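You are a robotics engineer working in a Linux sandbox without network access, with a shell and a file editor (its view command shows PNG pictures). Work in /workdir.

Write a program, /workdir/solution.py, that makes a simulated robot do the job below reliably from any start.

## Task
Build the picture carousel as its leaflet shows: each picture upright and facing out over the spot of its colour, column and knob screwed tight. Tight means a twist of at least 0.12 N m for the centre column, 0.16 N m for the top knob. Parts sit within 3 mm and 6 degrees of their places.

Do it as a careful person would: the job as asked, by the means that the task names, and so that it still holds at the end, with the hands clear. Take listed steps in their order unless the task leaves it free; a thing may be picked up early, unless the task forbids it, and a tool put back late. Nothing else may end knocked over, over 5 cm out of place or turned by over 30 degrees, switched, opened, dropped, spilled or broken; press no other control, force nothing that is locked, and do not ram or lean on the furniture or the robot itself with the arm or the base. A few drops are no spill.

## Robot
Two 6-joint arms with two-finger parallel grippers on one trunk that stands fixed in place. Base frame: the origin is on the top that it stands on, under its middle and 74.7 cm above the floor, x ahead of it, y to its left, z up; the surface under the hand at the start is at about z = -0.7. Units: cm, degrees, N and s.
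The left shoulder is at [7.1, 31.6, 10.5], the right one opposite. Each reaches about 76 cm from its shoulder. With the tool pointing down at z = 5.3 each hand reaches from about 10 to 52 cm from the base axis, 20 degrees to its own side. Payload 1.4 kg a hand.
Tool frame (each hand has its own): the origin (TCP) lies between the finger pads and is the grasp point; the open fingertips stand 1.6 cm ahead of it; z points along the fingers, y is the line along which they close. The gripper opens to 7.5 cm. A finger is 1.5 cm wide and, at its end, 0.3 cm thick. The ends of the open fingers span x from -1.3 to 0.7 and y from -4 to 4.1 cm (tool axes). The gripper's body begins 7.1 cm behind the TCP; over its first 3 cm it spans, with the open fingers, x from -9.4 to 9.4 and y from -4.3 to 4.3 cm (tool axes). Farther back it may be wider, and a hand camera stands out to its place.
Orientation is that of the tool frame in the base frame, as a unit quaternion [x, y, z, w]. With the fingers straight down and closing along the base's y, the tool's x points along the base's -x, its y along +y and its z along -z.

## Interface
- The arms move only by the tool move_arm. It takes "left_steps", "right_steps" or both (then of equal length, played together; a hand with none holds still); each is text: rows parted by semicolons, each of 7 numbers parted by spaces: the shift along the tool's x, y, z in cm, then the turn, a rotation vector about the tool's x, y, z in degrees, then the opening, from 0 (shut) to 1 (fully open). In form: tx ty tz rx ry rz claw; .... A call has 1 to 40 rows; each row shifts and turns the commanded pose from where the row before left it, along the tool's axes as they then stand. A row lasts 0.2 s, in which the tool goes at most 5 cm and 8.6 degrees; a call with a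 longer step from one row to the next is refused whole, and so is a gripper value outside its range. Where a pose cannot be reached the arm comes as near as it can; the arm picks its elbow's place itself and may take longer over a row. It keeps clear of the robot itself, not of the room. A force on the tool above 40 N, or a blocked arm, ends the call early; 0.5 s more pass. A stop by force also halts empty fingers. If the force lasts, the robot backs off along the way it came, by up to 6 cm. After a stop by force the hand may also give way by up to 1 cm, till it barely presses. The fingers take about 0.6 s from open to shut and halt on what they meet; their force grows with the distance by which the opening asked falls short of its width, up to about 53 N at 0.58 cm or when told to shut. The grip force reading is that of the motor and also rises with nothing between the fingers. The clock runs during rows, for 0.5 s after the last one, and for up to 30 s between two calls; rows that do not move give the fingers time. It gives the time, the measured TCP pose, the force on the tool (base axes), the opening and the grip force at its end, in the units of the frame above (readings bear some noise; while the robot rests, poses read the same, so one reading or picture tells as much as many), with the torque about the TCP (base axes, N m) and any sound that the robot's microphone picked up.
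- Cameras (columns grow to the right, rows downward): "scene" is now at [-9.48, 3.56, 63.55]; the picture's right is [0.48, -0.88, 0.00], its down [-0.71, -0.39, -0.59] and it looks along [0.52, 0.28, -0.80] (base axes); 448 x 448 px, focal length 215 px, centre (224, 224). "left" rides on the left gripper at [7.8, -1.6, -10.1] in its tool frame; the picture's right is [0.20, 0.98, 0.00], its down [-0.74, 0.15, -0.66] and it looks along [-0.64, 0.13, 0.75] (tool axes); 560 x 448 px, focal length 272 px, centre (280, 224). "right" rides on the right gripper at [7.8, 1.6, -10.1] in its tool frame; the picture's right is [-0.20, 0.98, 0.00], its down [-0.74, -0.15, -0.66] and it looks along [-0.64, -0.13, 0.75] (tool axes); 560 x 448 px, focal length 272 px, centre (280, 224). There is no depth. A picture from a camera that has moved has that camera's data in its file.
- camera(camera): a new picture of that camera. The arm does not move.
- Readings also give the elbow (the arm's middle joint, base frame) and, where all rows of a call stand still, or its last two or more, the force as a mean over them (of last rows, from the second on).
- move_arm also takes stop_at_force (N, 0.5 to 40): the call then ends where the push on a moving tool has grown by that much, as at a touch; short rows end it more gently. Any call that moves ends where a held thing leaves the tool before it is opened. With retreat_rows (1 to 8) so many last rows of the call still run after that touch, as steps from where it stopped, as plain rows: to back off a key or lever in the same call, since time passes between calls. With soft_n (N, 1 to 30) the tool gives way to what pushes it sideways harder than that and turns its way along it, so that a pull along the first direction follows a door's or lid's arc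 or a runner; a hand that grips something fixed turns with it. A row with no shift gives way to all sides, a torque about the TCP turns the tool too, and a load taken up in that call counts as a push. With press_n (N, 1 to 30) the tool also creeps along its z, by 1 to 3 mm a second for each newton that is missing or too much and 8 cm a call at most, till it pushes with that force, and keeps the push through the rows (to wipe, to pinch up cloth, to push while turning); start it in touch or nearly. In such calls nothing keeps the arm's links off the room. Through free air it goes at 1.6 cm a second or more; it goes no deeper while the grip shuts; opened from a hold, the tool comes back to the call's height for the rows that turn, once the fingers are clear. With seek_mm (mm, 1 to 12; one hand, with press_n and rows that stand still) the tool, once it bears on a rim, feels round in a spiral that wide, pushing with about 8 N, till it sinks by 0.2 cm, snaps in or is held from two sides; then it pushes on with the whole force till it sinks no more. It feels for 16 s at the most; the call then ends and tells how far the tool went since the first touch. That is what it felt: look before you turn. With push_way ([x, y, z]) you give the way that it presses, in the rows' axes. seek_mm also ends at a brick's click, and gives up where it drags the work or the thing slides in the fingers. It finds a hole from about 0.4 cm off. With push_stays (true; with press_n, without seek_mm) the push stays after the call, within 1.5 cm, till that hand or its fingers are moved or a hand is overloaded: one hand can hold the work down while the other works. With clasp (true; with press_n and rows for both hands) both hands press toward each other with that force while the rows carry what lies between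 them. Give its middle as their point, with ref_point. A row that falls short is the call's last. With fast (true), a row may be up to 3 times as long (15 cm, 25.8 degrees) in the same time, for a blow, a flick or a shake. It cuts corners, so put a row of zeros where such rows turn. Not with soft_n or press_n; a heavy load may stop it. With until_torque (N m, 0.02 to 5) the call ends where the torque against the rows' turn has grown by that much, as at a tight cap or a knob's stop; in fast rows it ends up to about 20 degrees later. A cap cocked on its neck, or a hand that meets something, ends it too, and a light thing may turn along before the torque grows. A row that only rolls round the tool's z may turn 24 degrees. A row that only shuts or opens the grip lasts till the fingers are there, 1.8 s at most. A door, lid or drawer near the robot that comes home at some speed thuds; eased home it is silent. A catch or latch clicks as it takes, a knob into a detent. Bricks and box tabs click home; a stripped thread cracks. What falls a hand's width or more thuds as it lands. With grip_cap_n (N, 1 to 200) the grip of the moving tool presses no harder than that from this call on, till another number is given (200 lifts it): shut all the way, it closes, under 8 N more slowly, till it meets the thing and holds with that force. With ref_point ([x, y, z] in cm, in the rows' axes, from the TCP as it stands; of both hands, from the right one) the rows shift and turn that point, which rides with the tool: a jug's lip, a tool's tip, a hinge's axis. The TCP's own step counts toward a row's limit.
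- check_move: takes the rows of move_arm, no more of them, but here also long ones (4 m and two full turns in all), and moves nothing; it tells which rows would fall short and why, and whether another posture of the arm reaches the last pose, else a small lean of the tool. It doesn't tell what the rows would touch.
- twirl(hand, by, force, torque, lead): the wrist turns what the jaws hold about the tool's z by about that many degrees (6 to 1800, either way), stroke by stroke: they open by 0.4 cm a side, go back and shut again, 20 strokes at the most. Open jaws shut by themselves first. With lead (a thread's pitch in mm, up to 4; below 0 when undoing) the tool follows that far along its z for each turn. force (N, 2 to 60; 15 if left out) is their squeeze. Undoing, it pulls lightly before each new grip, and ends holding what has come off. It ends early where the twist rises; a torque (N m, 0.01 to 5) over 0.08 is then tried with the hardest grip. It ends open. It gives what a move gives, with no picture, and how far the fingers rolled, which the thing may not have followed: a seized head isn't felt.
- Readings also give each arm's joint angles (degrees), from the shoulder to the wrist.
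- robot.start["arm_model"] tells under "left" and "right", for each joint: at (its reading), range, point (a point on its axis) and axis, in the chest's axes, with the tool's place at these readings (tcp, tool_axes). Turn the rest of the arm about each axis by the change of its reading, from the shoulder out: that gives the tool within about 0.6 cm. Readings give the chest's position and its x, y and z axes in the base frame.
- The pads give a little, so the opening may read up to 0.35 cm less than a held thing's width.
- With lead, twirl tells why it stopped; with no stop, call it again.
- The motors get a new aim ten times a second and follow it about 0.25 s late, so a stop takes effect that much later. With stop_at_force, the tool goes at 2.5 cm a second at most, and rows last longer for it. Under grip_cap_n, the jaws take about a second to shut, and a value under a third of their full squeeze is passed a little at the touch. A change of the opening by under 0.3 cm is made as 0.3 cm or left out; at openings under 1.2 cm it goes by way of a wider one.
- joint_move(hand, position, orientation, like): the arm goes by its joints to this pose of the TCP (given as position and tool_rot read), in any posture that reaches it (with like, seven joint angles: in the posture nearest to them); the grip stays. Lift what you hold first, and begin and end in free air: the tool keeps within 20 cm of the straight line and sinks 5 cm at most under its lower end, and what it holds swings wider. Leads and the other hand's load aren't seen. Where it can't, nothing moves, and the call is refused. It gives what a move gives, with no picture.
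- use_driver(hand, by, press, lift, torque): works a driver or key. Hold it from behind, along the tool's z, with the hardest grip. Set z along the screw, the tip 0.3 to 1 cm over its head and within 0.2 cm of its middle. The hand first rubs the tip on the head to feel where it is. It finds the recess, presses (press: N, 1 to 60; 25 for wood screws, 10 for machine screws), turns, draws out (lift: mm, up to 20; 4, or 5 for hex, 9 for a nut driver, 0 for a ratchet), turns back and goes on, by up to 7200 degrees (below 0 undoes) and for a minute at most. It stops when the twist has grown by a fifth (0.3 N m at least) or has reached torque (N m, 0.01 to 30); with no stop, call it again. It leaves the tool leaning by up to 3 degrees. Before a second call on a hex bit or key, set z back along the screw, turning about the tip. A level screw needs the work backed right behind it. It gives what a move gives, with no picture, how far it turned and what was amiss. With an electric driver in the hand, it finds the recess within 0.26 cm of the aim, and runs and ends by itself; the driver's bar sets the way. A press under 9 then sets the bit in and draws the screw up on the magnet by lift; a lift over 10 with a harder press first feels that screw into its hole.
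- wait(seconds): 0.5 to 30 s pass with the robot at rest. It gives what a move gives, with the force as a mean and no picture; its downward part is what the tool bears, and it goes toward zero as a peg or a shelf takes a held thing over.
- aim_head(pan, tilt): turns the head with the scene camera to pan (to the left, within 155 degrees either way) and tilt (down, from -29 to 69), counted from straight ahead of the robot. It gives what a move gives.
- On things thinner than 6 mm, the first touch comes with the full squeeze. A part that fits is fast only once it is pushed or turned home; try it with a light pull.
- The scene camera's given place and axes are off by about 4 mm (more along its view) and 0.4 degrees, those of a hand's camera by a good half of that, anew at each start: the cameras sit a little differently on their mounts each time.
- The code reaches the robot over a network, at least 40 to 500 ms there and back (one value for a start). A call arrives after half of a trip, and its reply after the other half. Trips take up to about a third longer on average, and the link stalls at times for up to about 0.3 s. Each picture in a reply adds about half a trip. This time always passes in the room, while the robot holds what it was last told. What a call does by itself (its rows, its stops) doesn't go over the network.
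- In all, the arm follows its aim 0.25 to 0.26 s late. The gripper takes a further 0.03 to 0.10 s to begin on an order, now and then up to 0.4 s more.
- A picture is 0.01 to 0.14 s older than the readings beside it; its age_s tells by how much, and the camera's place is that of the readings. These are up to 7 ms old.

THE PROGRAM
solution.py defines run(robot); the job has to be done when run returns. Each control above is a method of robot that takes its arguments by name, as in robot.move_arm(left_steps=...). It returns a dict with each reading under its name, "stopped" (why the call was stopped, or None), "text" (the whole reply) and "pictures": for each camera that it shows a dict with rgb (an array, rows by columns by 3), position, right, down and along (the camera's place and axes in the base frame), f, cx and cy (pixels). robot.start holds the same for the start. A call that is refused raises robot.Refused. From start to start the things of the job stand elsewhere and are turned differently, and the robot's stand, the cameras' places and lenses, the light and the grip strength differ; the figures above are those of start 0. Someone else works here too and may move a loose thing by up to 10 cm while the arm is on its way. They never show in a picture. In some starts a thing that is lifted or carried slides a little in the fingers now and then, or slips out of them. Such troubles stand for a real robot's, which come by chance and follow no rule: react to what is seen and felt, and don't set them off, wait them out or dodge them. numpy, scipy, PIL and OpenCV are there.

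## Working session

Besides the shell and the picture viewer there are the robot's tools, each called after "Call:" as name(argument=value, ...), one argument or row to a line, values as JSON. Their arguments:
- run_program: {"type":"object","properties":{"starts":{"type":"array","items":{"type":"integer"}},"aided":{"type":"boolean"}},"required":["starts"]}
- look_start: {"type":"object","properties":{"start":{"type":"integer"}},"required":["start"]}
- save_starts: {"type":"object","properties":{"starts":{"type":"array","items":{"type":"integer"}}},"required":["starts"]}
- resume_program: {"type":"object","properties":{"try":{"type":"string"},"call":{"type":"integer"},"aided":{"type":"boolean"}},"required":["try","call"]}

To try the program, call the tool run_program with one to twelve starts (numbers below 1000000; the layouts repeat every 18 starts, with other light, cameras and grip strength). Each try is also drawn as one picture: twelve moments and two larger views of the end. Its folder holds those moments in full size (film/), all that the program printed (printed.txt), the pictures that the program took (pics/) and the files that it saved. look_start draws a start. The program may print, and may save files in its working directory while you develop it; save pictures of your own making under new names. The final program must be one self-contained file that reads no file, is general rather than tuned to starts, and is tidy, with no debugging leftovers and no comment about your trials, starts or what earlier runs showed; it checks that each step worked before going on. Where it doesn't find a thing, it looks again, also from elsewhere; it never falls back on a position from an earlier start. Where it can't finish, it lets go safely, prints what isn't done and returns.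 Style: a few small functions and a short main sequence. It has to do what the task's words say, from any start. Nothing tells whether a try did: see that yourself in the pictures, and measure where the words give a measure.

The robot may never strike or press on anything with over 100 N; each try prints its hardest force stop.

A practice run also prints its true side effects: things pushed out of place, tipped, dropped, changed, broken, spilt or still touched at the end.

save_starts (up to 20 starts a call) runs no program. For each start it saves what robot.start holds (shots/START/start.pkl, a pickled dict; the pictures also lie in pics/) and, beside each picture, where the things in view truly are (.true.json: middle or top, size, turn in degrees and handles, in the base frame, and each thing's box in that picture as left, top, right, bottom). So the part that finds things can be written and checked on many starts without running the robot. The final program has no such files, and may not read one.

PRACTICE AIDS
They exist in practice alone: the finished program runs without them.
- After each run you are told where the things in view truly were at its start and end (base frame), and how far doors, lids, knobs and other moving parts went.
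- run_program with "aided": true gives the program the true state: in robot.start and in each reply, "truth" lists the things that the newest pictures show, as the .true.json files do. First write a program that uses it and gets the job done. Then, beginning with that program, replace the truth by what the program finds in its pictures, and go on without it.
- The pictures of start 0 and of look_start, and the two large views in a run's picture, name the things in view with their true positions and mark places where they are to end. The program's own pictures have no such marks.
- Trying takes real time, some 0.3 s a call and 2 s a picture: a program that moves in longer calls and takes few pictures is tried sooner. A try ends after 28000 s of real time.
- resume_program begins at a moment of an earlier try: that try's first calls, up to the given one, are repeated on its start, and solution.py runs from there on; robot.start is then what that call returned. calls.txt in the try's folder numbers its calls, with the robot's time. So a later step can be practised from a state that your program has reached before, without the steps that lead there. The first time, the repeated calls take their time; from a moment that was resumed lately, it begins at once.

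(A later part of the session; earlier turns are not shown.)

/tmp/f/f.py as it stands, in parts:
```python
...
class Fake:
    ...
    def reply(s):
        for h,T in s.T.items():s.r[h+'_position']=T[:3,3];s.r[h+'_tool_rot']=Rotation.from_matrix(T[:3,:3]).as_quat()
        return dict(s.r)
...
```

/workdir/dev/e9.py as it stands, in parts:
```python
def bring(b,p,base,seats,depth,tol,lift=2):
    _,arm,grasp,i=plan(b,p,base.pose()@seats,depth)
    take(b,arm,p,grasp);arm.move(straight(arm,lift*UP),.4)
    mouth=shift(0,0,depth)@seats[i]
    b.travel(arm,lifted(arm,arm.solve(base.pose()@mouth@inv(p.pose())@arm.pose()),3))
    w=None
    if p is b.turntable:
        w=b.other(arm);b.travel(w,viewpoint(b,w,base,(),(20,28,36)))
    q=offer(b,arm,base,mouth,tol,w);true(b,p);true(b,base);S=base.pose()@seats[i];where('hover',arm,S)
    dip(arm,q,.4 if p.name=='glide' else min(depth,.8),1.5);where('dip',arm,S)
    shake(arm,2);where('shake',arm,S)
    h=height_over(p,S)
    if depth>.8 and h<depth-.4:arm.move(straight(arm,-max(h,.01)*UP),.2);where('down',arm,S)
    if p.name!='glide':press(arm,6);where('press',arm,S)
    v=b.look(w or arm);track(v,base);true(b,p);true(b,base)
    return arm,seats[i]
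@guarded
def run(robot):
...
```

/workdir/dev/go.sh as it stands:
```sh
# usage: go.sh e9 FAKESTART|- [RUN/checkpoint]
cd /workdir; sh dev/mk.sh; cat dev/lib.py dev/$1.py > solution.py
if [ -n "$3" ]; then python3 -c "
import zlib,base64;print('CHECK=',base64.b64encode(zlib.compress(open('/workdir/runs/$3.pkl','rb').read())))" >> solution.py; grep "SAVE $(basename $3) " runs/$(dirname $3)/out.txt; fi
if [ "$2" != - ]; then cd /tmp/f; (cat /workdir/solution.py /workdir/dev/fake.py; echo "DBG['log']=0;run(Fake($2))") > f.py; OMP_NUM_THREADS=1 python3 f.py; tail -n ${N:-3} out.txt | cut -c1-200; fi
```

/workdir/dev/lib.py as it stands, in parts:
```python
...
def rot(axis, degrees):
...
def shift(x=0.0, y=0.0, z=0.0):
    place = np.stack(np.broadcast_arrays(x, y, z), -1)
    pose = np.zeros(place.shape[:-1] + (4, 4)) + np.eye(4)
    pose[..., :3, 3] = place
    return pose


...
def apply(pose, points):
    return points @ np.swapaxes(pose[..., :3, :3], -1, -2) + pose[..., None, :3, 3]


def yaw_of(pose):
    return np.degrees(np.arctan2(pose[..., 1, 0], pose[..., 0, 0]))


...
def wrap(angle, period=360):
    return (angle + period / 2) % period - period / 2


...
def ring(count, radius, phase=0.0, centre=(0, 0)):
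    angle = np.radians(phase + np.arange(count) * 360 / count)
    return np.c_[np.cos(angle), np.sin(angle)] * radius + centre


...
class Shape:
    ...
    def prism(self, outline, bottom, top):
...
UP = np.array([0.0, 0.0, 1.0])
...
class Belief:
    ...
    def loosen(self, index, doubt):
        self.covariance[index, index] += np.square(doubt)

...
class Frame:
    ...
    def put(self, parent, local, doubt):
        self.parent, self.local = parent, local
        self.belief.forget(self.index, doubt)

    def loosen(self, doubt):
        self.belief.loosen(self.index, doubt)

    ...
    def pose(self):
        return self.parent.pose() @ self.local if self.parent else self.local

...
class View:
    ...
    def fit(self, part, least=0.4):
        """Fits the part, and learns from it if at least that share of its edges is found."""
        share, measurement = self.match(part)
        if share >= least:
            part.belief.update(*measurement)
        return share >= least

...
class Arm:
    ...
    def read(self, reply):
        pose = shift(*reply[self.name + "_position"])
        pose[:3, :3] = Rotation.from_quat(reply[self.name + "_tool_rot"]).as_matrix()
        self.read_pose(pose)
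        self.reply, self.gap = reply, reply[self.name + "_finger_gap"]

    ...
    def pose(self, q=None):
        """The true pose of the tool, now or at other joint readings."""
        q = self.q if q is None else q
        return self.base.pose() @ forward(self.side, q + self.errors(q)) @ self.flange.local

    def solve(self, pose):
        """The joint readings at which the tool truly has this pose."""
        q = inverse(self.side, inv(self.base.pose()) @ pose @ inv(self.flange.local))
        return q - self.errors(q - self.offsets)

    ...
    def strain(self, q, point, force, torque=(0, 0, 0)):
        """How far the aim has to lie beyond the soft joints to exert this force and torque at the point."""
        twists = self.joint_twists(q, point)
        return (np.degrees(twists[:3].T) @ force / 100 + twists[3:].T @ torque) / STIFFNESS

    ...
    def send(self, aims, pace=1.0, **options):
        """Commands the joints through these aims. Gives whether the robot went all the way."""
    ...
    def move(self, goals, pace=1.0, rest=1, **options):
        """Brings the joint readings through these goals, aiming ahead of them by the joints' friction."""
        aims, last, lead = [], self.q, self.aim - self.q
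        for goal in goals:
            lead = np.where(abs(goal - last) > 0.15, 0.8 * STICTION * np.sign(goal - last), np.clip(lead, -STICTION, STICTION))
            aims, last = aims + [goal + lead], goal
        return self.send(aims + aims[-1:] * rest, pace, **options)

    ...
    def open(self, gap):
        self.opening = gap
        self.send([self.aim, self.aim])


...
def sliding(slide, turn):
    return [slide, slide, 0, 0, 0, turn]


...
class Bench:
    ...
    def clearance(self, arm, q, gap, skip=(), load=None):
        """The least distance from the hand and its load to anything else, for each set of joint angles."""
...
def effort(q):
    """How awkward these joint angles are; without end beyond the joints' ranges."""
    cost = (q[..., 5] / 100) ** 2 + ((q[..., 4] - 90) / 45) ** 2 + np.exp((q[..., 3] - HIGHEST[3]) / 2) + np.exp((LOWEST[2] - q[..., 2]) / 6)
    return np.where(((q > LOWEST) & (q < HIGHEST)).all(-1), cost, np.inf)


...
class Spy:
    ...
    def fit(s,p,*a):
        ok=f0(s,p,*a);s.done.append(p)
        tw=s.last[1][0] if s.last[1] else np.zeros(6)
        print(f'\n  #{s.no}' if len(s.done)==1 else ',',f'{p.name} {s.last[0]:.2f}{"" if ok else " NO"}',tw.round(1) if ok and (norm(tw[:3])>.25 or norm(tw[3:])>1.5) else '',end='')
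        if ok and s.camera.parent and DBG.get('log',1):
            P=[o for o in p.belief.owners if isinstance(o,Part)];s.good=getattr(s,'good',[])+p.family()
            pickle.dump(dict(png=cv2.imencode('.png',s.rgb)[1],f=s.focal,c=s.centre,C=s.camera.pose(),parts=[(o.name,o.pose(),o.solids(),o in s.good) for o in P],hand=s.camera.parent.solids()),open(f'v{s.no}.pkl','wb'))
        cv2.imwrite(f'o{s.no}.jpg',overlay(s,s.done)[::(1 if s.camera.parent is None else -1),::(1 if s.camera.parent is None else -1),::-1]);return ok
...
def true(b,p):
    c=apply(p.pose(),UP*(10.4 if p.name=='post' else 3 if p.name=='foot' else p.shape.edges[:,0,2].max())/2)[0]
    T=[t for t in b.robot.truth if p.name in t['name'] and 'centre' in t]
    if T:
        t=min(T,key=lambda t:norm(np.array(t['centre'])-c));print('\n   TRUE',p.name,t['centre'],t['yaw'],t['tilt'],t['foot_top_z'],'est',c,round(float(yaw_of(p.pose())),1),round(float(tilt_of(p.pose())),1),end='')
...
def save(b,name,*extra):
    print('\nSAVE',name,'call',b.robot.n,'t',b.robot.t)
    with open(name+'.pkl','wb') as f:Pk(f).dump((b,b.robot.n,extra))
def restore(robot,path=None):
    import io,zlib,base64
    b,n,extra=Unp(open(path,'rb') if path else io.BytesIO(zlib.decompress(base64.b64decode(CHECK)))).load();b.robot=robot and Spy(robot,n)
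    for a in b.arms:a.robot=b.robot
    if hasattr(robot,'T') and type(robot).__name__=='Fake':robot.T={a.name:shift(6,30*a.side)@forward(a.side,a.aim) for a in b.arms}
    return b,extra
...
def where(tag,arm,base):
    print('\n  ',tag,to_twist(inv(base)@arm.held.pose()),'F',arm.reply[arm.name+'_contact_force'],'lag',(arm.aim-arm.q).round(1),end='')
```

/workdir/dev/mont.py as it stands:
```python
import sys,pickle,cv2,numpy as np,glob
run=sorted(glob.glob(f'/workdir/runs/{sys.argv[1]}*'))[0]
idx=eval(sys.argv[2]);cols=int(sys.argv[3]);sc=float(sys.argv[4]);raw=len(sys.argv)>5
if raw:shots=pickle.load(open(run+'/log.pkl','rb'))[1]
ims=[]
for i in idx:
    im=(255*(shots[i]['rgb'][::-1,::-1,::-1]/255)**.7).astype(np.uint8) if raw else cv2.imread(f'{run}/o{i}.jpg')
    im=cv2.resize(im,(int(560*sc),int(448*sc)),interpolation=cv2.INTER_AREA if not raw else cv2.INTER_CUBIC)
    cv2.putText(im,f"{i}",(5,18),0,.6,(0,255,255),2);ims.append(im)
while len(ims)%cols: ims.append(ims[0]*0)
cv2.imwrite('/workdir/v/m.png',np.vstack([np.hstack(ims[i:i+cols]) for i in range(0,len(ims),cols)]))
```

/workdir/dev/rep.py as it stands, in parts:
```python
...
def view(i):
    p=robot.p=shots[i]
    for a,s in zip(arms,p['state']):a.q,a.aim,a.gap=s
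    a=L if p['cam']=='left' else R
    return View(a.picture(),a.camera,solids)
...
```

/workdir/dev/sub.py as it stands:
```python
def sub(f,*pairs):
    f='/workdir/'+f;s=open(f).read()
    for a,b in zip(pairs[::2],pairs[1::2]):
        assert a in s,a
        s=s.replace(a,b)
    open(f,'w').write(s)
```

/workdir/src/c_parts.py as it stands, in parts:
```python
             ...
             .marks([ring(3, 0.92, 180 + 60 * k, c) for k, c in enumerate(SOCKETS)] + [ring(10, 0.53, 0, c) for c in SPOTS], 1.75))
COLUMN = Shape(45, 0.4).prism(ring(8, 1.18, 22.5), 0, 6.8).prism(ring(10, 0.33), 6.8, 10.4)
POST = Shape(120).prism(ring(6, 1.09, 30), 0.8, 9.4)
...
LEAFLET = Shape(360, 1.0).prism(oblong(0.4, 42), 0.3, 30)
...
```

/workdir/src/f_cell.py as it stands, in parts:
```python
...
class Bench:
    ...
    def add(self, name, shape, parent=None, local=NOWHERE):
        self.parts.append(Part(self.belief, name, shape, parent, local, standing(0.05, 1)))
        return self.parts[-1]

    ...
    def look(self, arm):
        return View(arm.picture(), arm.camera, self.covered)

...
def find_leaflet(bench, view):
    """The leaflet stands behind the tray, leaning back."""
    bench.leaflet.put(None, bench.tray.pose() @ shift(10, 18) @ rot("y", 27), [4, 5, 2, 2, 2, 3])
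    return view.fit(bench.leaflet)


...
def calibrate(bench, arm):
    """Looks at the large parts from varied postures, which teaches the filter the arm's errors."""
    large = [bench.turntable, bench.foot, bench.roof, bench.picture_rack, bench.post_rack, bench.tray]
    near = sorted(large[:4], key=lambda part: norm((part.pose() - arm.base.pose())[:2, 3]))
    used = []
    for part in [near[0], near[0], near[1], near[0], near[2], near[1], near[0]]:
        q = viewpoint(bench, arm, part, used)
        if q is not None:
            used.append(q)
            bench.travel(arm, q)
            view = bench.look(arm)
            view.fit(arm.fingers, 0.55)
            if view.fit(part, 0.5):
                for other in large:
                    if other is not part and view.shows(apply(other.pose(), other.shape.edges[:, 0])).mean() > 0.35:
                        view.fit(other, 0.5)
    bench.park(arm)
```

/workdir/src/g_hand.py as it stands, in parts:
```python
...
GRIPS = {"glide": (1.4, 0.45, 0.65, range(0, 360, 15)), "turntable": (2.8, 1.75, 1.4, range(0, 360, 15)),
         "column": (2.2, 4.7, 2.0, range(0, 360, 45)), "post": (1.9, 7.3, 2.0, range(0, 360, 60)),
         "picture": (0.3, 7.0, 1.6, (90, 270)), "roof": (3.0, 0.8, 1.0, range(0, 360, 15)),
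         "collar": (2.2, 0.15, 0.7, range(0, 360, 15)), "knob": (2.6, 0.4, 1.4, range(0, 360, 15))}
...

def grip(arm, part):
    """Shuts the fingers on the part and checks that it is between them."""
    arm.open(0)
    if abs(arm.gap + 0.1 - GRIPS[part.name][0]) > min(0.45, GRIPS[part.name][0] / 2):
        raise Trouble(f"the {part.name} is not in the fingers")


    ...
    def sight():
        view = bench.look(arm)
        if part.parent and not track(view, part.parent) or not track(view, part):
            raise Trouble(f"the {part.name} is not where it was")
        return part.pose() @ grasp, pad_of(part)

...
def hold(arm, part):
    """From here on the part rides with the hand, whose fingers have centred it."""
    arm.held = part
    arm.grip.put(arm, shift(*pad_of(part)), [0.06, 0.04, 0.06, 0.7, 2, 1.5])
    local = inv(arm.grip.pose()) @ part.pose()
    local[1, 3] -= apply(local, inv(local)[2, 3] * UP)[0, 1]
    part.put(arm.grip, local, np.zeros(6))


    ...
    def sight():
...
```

```bash
cd /workdir/dev && cat > /tmp/s.py <<'E'
from sub import sub
sub('src/f_cell.py','shift(10, 18) @ rot("y", 27), [4, 5, 2, 2, 2, 3]','shift(8, 18) @ rot("y", 29), [3, 5, 1.5, 2, 2, 3]')
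sub('src/g_hand.py','''    sight()
    grip(arm, part)''','''    view = bench.look(arm)
    for thing in filter(None, (part.parent, part)):
        view.fit(thing)
    grip(arm, part)''')
E
PYTHONPATH=. python3 /tmp/s.py
python3 - <<'E'
s=open('/workdir/dev/e9.py').read()
open('/workdir/dev/e10.py','w').write(s[:s.index('@guarded')]+'''
def about(c,a):return shift(*c)@rot('z',a)@shift(*-c)
@guarded
def run(robot):
    b,_=restore(robot);b.leaflet=b.add('leaflet',LEAFLET,None,shift(54.3,-3)@rot('y',29));t=b.turntable
    spin=rot('z',np.arange(0,360,15))
    arm,seat=bring(b,b.column,t,shift(0,0,4.0)@spin,.5,[.12,.12,1,2,2,20])
    save(b,'col',arm,seat)
    p=b.column;c=p.pose()[:3,3];T=arm.pose()
    for a in (-15,-30,-45,-60):
        q=arm.solve(about(c,a)@T)
        arm.move([q+arm.strain(q,c,-3*UP)],.5);where('twist',arm,t.pose()@seat);print(arm.reply[arm.name+'_torque'])
    v=b.look(arm);true(b,t);true(b,p)
''')
E
N=8 sh go.sh e10 10 020_start10/tt2
```

```text
SAVE tt2 call 151 t 280.9

   twist [ -1.47  -0.11  -2.3    0.08   5.55 -14.29] F [-0.1, -0.1, -0.8] lag [ 0. -0.  0. -0.  0.  0.][-0.02, 0.0, 0.0]

   twist [ -1.47  -0.13  -2.3    0.44   5.49 -29.3 ] F [-0.1, -0.1, -0.8] lag [ 0. -0.  0. -0.  0.  0.][-0.02, 0.0, 0.0]

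   twist [ -1.47  -0.14  -2.3    0.81   5.36 -44.31] F [-0.1, -0.1, -0.8] lag [ 0. -0.  0. -0.  0.  0.][-0.02, 0.0, 0.0]

   twist [ -1.47  -0.16  -2.3    1.2    5.16 -59.3 ] F [-0.1, -0.1, -0.8] lag [ 0. -0.  0. -0.  0.  0.][-0.02, 0.0, 0.0]
```

Call:
resume_program(
  try="020_start10",
  call=151,
  aided=true,
)

```text
start 10: the program ran to its end; ended at 334 s after 26 calls; force stops 0; side effects: pc column is still touched; picture: runs/021_start10/film.png
truly, at the start (base frame, cm): carousel foot middle [19.8, -3.1, 0.8], turned -66.0 degrees; nylon glide middle [45.4, -14.7, 0.3], turned 86.0 degrees; nylon glide middle [45.1, -18.3, 0.3], turned 86.0 degrees; nylon glide middle [44.9, -21.9, 0.3], turned 86.0 degrees; turntable middle [29.0, 19.2, 1.6], turned 13.0 degrees; grooved post middle [44.7, 22.1, 5.1], turned -60.0 degrees; grooved post middle [44.6, 17.3, 5.1], turned -60.0 degrees; grooved post middle [44.6, 12.5, 5.1], turned -60.0 degrees; grooved post middle [49.5, 22.0, 5.1], turned -60.0 degrees; grooved post middle [49.4, 17.2, 5.1], turned -60.0 degrees; grooved post middle [49.4, 12.4, 5.1], turned -60.0 degrees; small red picture middle [31.2, -27.0, 4.0], turned -90.0 degrees; small yellow picture middle [25.1, -18.2, 4.0], turned -90.0 degrees; small green picture middle [37.5, -18.3, 4.0], turned -90.0 degrees; small blue picture middle [25.0, -27.0, 4.0], turned -90.0 degrees; small orange picture middle [37.4, -27.1, 4.0], turned -90.0 degrees
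truly, at the end (base frame, cm): turntable middle [19.8, -3.1, 3.9], turned -69.0 degrees; small red picture middle [31.2, -27.0, 4.0], turned -90.0 degrees; small yellow picture middle [25.1, -18.2, 4.0], turned -90.0 degrees; small green picture middle [37.5, -18.3, 4.0], turned -90.0 degrees; small blue picture middle [25.0, -27.0, 4.0], turned -90.0 degrees; small orange picture middle [37.4, -27.1, 4.0], turned -90.0 degrees; small purple picture middle [31.3, -18.2, 4.0], turned -90.0 degrees; carousel roof middle [31.8, 40.7, 0.2], turned 107.0 degrees; brass collar middle [44.6, -25.7, 0.2], turned 86.0 degrees; centre column middle [19.8, -3.2, 10.9], turned 138.0 degrees; top knob middle [44.3, -30.0, 0.7], turned -94.0 degrees; fittings tray middle [44.8, -22.5, -0.1], turned -94.0 degrees; red wedge middle [29.6, -39.1, 0.8], turned 0.0 degrees; carousel leaflet middle [63.8, -2.9, 12.6], turned -90.0 degrees; red wedge middle [40.6, -39.2, 0.8], turned 0.0 degrees
```

```bash
cd /workdir; cut -c1-200 runs/021_start10/out.txt | grep -v '^$'; python3 dev/mont.py 021 "[0,2,4,7]" 2 1.2
```

```text
PLAN column t=0 call=151 (0.14, 'left', 'pitch', 15, [3.0, 48.0, 51.0, 69.0, 85.0, -17.0], 0)
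  #0 column 0.66 [-0.3 -0.1 -0.1 -0.2  0.2  2.5] [miss 5.3 J1356] [miss 1.5 J56] [miss 0.6 J356]
  #1 column 0.67  [miss 0.6 J56]
  #2 column 0.69   pad h 5.52 part at [-0.1   0.01] gap 2.11
  #3 column 0.59 , turntable 0.80  [miss 5.7 J156] [miss 0.8 J56] [miss 0.5 J6]
  #4 column 0.52 , turntable 0.79  [miss 1.2 J5]
   TRUE turntable [19.8, -3.1, 3.9] -67.0 0 [1.6, 6.1] est [19.84 -3.27  4.52] -66.9 0.1
   hover [ 0.07 -0.14  1.38 -0.21 -1.72 -5.39] F [0.8, 1.1, 0.1] lag [ 0.2  0.8  0.5 -0.6  0.9  0.9]
   dip [ 0.02 -0.09  0.65 -0.19 -0.56 -5.02] F [-0.6, 0.9, 7.4] lag [ 0.2  2.3  0.4 -0.6  0.7  0.6]
   shake [ 0.01 -0.1   0.64 -0.16 -0.31 -4.96] F [-1.0, 2.8, 5.0] lag [ 0.1  2.1  0.7 -0.3  0.  -0. ]
   press [ 0.02 -0.12  0.64 -0.1  -0.23 -5.13] F [0.6, -0.7, 5.7] lag [ 0.   1.3  1.3  0.4 -0.   0.1]
  #5 turntable 0.82 
   TRUE turntable [19.8, -3.1, 3.9] -67.0 0 [1.6, 6.1] est [19.86 -3.28  4.52] -67.0 0.1
SAVE col call 172 t 325.7
   twist [ -0.03  -0.12   0.67   0.04  -0.39 -18.86] F [-0.7, 0.4, 10.1] lag [-0.3  1.9  1.1  1.5 -0.8 -1.8][-0.04, -0.07, 0.1]
   twist [ -0.1   -0.14   0.66  -0.     0.16 -34.59] F [-3.2, 3.1, 1.7] lag [-0.6  1.5  0.   0.8 -0.9 -1.2][-0.06, -0.07, 0.03]
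   twist [ -0.15  -0.03   0.67  -0.34   0.29 -49.63] F [-2.4, 3.3, 0.3] lag [-0.3  1.4  0.1  0.5 -0.6 -0.9][-0.03, -0.03, 0.06]
   twist [ -0.12   0.12   0.3   -0.11   0.65 -64.53] F [-3.2, 4.1, 0.0] lag [-0.3  1.3 -0.5  1.1 -1.  -1.1][-0.14, -0.06, 0.08]
   TRUE turntable [19.8, -3.1, 3.9] -69.0 0 [1.6, 6.2] est [19.86 -3.28  4.52] -67.0 0.1[ WARN:0@0.025] global loadsave.cpp:275 findDecoder imread_('/workdir/runs/021_start10/o7.jpg'): can't open/read file: check file path/integrity
Traceback (most recent call last):
  File "/workdir/dev/mont.py", line 8, in <module>
    im=cv2.resize(im,(int(560*sc),int(448*sc)),interpolation=cv2.INTER_AREA if not raw else cv2.INTER_CUBIC)
cv2.error: OpenCV(4.12.0) /io/opencv/modules/imgproc/src/resize.cpp:4208: error: (-215:Assertion failed) !ssize.empty() in function 'resize'
```

View /workdir/v/m.png

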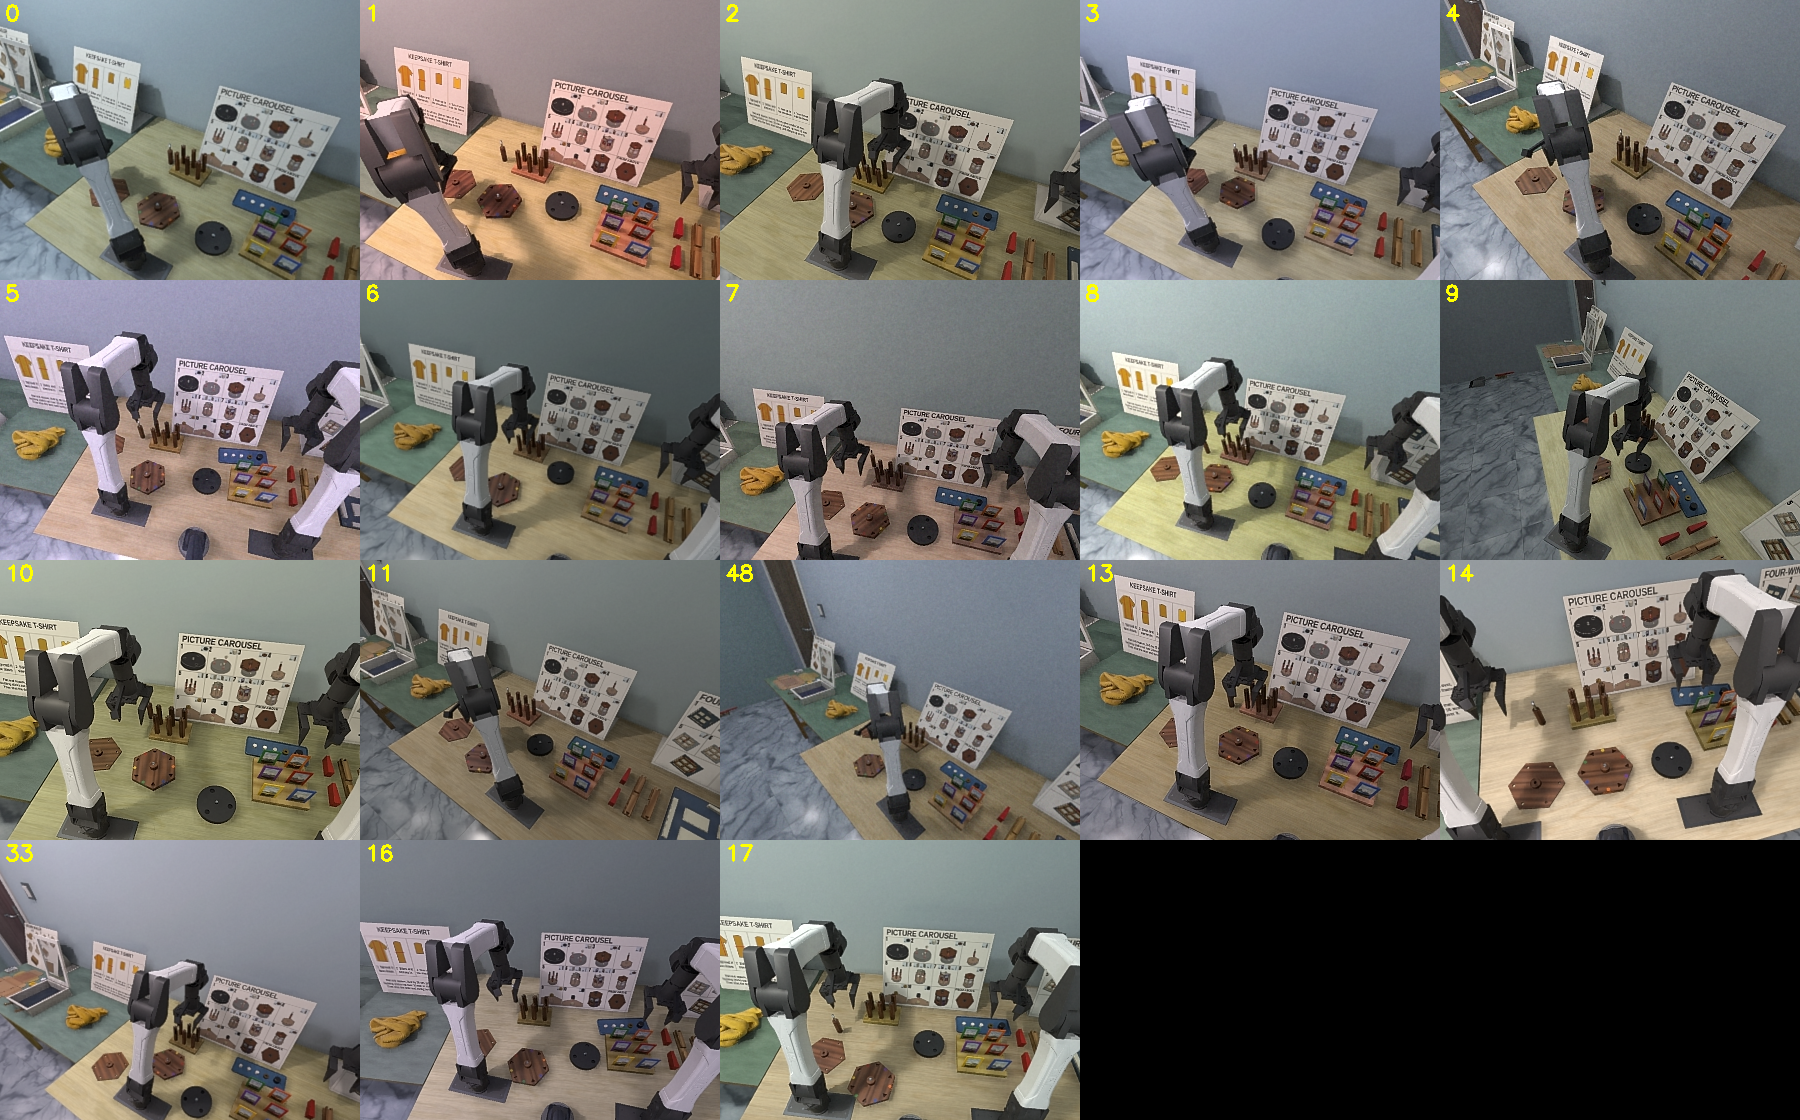

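```bash
cd /workdir; python3 dev/mont.py 021 "[1,2,4,5]" 2 1.2
```

```text
(no output)
```

View /workdir/v/m.png

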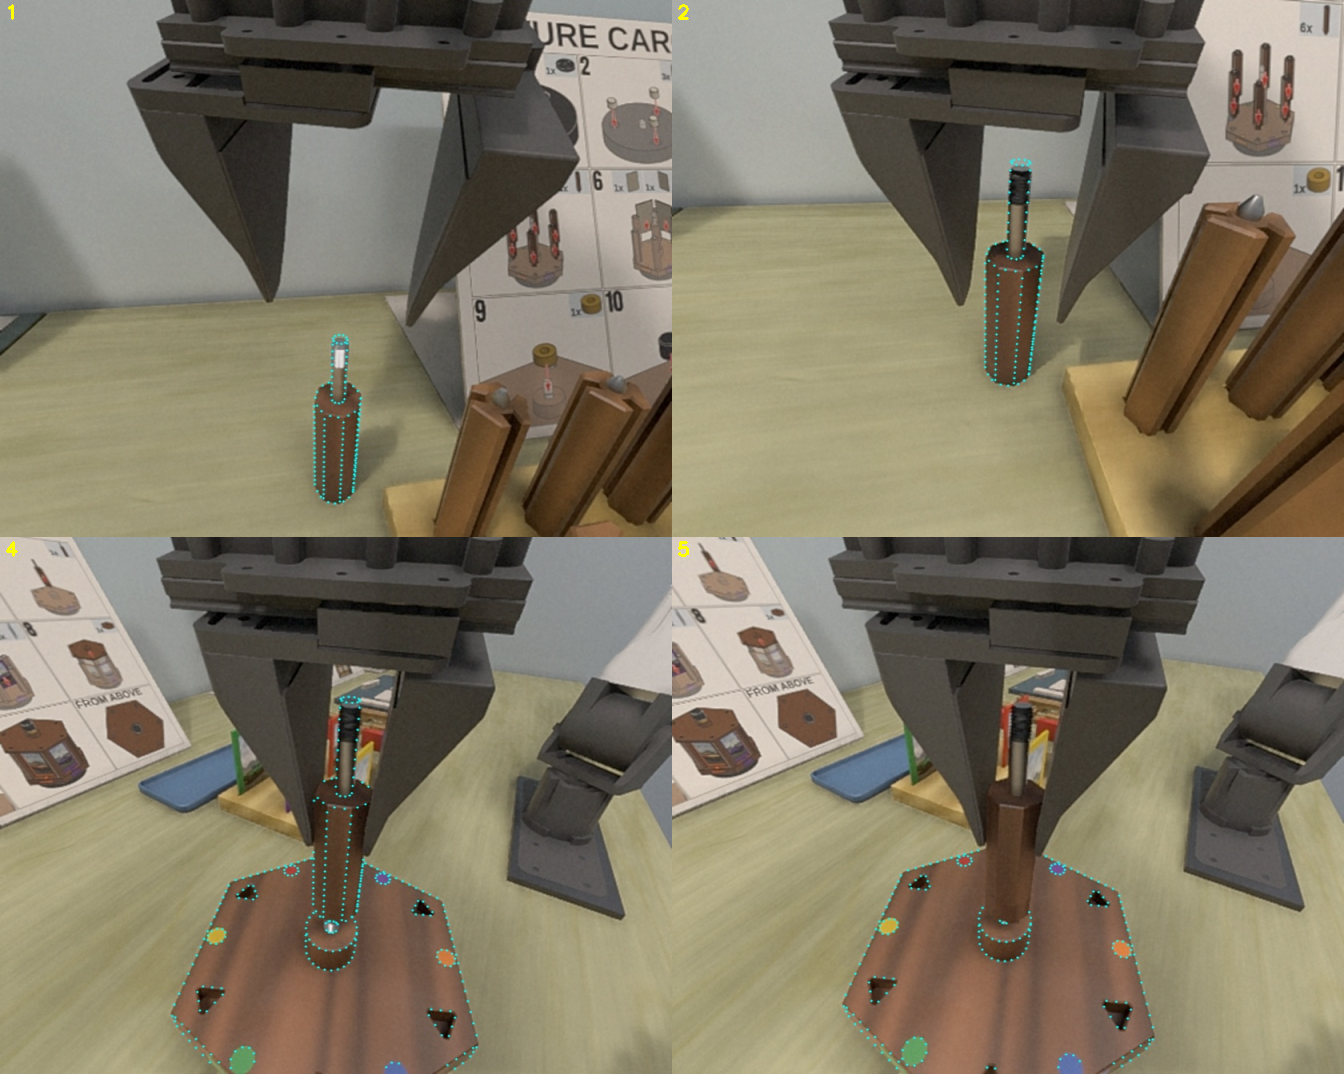

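```bash
cd /workdir/dev && cat > /tmp/s.py <<'E'
from sub import sub
sub('src/c_parts.py','prism(ring(10, 0.33), 6.8, 10.4)','prism(ring(10, 0.33), 6.8, 10.1)')
sub('src/g_hand.py','''    local = inv(arm.grip.pose()) @ part.pose()
    local[1, 3] -= apply(local, inv(local)[2, 3] * UP)[0, 1]
    part.put(arm.grip, local, np.zeros(6))''','''    pads, directions = inv(part.pose()) @ arm.grip.pose(), np.array(GRIPS[part.name][3])
    closing = yaw_of(pads @ rot("z", 90))
    square = rot("z", (directions[abs(wrap(directions - closing)).argmin()] if len(directions) < 9 else closing) - 90)
    pads = inv(square) @ pads
    pads = square @ shift(pads[0, 3], 0, pads[2, 3]) @ rot("y", np.degrees(np.arctan2(pads[0, 2], pads[2, 2])))
    part.put(arm.grip, inv(pads), np.zeros(6))''','have centred it','have centred and squared it')
E
PYTHONPATH=. python3 /tmp/s.py
python3 - <<'E'
s=open('/workdir/dev/e9.py').read()
open('/workdir/dev/e10.py','w').write(s[:s.index('@guarded')].replace("lift*UP),.4)","lift*UP),.4);b.look(arm).fit(p)")+'''
def about(c,a):return shift(*c)@rot('z',a)@shift(*-c)
def sweep(b,arm,base,way):
    q=arm.solve(about(base.pose()[:3,3],way*np.arange(7.5,181,7.5))@arm.pose())
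    ok=np.isfinite(effort(q))&(b.clearance(arm,q,4)>.3)
    return q[:np.argmin(np.r_[ok,False])]
@guarded
def run(robot):
    b,_=restore(robot);b.leaflet=b.add('leaflet',LEAFLET,None,shift(54.3,-3)@rot('y',29));t=b.turntable
    spin=rot('z',np.arange(0,360,15))
    arm,seat=bring(b,b.column,t,shift(0,0,4.1)@spin,.45,[.12,.12,1,2,2,20])
    save(b,'col',arm,seat)
    p=b.column
    for k in range(8):
        Q=sweep(b,arm,t,-1);c=p.pose()[:3,3]
        arm.move([q+arm.strain(q,c,-3*UP) for q in Q],1);where(f'twist {len(Q)*7.5}',arm,t.pose()@seat);print(arm.reply[arm.name+'_torque'],arm.q.round())
        v=b.look(arm);t.loosen(sliding(.05,10));v.fit(t);true(b,t);true(b,p)
        arm.send([arm.q]*2);arm.open(4.4)
        Q=sweep(b,arm,t,1);Q=Q[:len(Q)//6*6];arm.move(list(Q),1.5);arm.open(0);print(' gap',arm.gap)
        save(b,f's{k}',arm,seat)
''')
E
N=8 sh go.sh e10 10 020_start10/tt2
```

```text
SAVE tt2 call 151 t 280.9

SAVE s6 call 208 t 106.10000000000078

   twist 0.0 [  -1.06    1.24   -4.91   -0.81    7.09 -111.91] F [-0.1, -0.1, -0.8] lag [ 0.  0.  0. -0.  0. -0.][-0.02, 0.0, 0.0] [  66.   25.   86.   82.   81. -111.]

  #14 turntable 0.90  gap 0.0

SAVE s7 call 212 t 109.4000000000008
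```

Call:
resume_program(
  try="020_start10",
  call=151,
  aided=true,
)

```text
start 10: the program ran to its end; ended at 462 s after 73 calls; force stops 0; side effects: pc column is still touched; picture: runs/022_start10/film.png
truly, at the start (base frame, cm): carousel foot middle [19.8, -3.1, 0.8], turned -66.0 degrees; nylon glide middle [45.4, -14.7, 0.3], turned 86.0 degrees; nylon glide middle [45.1, -18.3, 0.3], turned 86.0 degrees; nylon glide middle [44.9, -21.9, 0.3], turned 86.0 degrees; turntable middle [29.0, 19.2, 1.6], turned 13.0 degrees; grooved post middle [44.7, 22.1, 5.1], turned -60.0 degrees; grooved post middle [44.6, 17.3, 5.1], turned -60.0 degrees; grooved post middle [44.6, 12.5, 5.1], turned -60.0 degrees; grooved post middle [49.5, 22.0, 5.1], turned -60.0 degrees; grooved post middle [49.4, 17.2, 5.1], turned -60.0 degrees; grooved post middle [49.4, 12.4, 5.1], turned -60.0 degrees; small red picture middle [31.2, -27.0, 4.0], turned -90.0 degrees; small yellow picture middle [25.1, -18.2, 4.0], turned -90.0 degrees; small green picture middle [37.5, -18.3, 4.0], turned -90.0 degrees; small blue picture middle [25.0, -27.0, 4.0], turned -90.0 degrees; small orange picture middle [37.4, -27.1, 4.0], turned -90.0 degrees
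truly, at the end (base frame, cm): turntable middle [19.8, -3.0, 3.9], turned -88.0 degrees; small red picture middle [31.2, -27.0, 4.0], turned -90.0 degrees; small yellow picture middle [25.1, -18.2, 4.0], turned -90.0 degrees; small green picture middle [37.5, -18.3, 4.0], turned -90.0 degrees; small blue picture middle [25.0, -27.0, 4.0], turned -90.0 degrees; small orange picture middle [37.4, -27.1, 4.0], turned -90.0 degrees; small purple picture middle [31.3, -18.2, 4.0], turned -90.0 degrees; carousel roof middle [31.8, 40.7, 0.2], turned 107.0 degrees; brass collar middle [44.6, -25.7, 0.2], turned 86.0 degrees; centre column middle [19.8, -3.0, 10.5], turned -63.0 degrees; top knob middle [44.3, -30.0, 0.7], turned -94.0 degrees; fittings tray middle [44.8, -22.5, -0.1], turned -94.0 degrees; red wedge middle [29.6, -39.1, 0.8], turned 0.0 degrees; red wedge middle [40.6, -39.2, 0.8], turned 0.0 degrees
```

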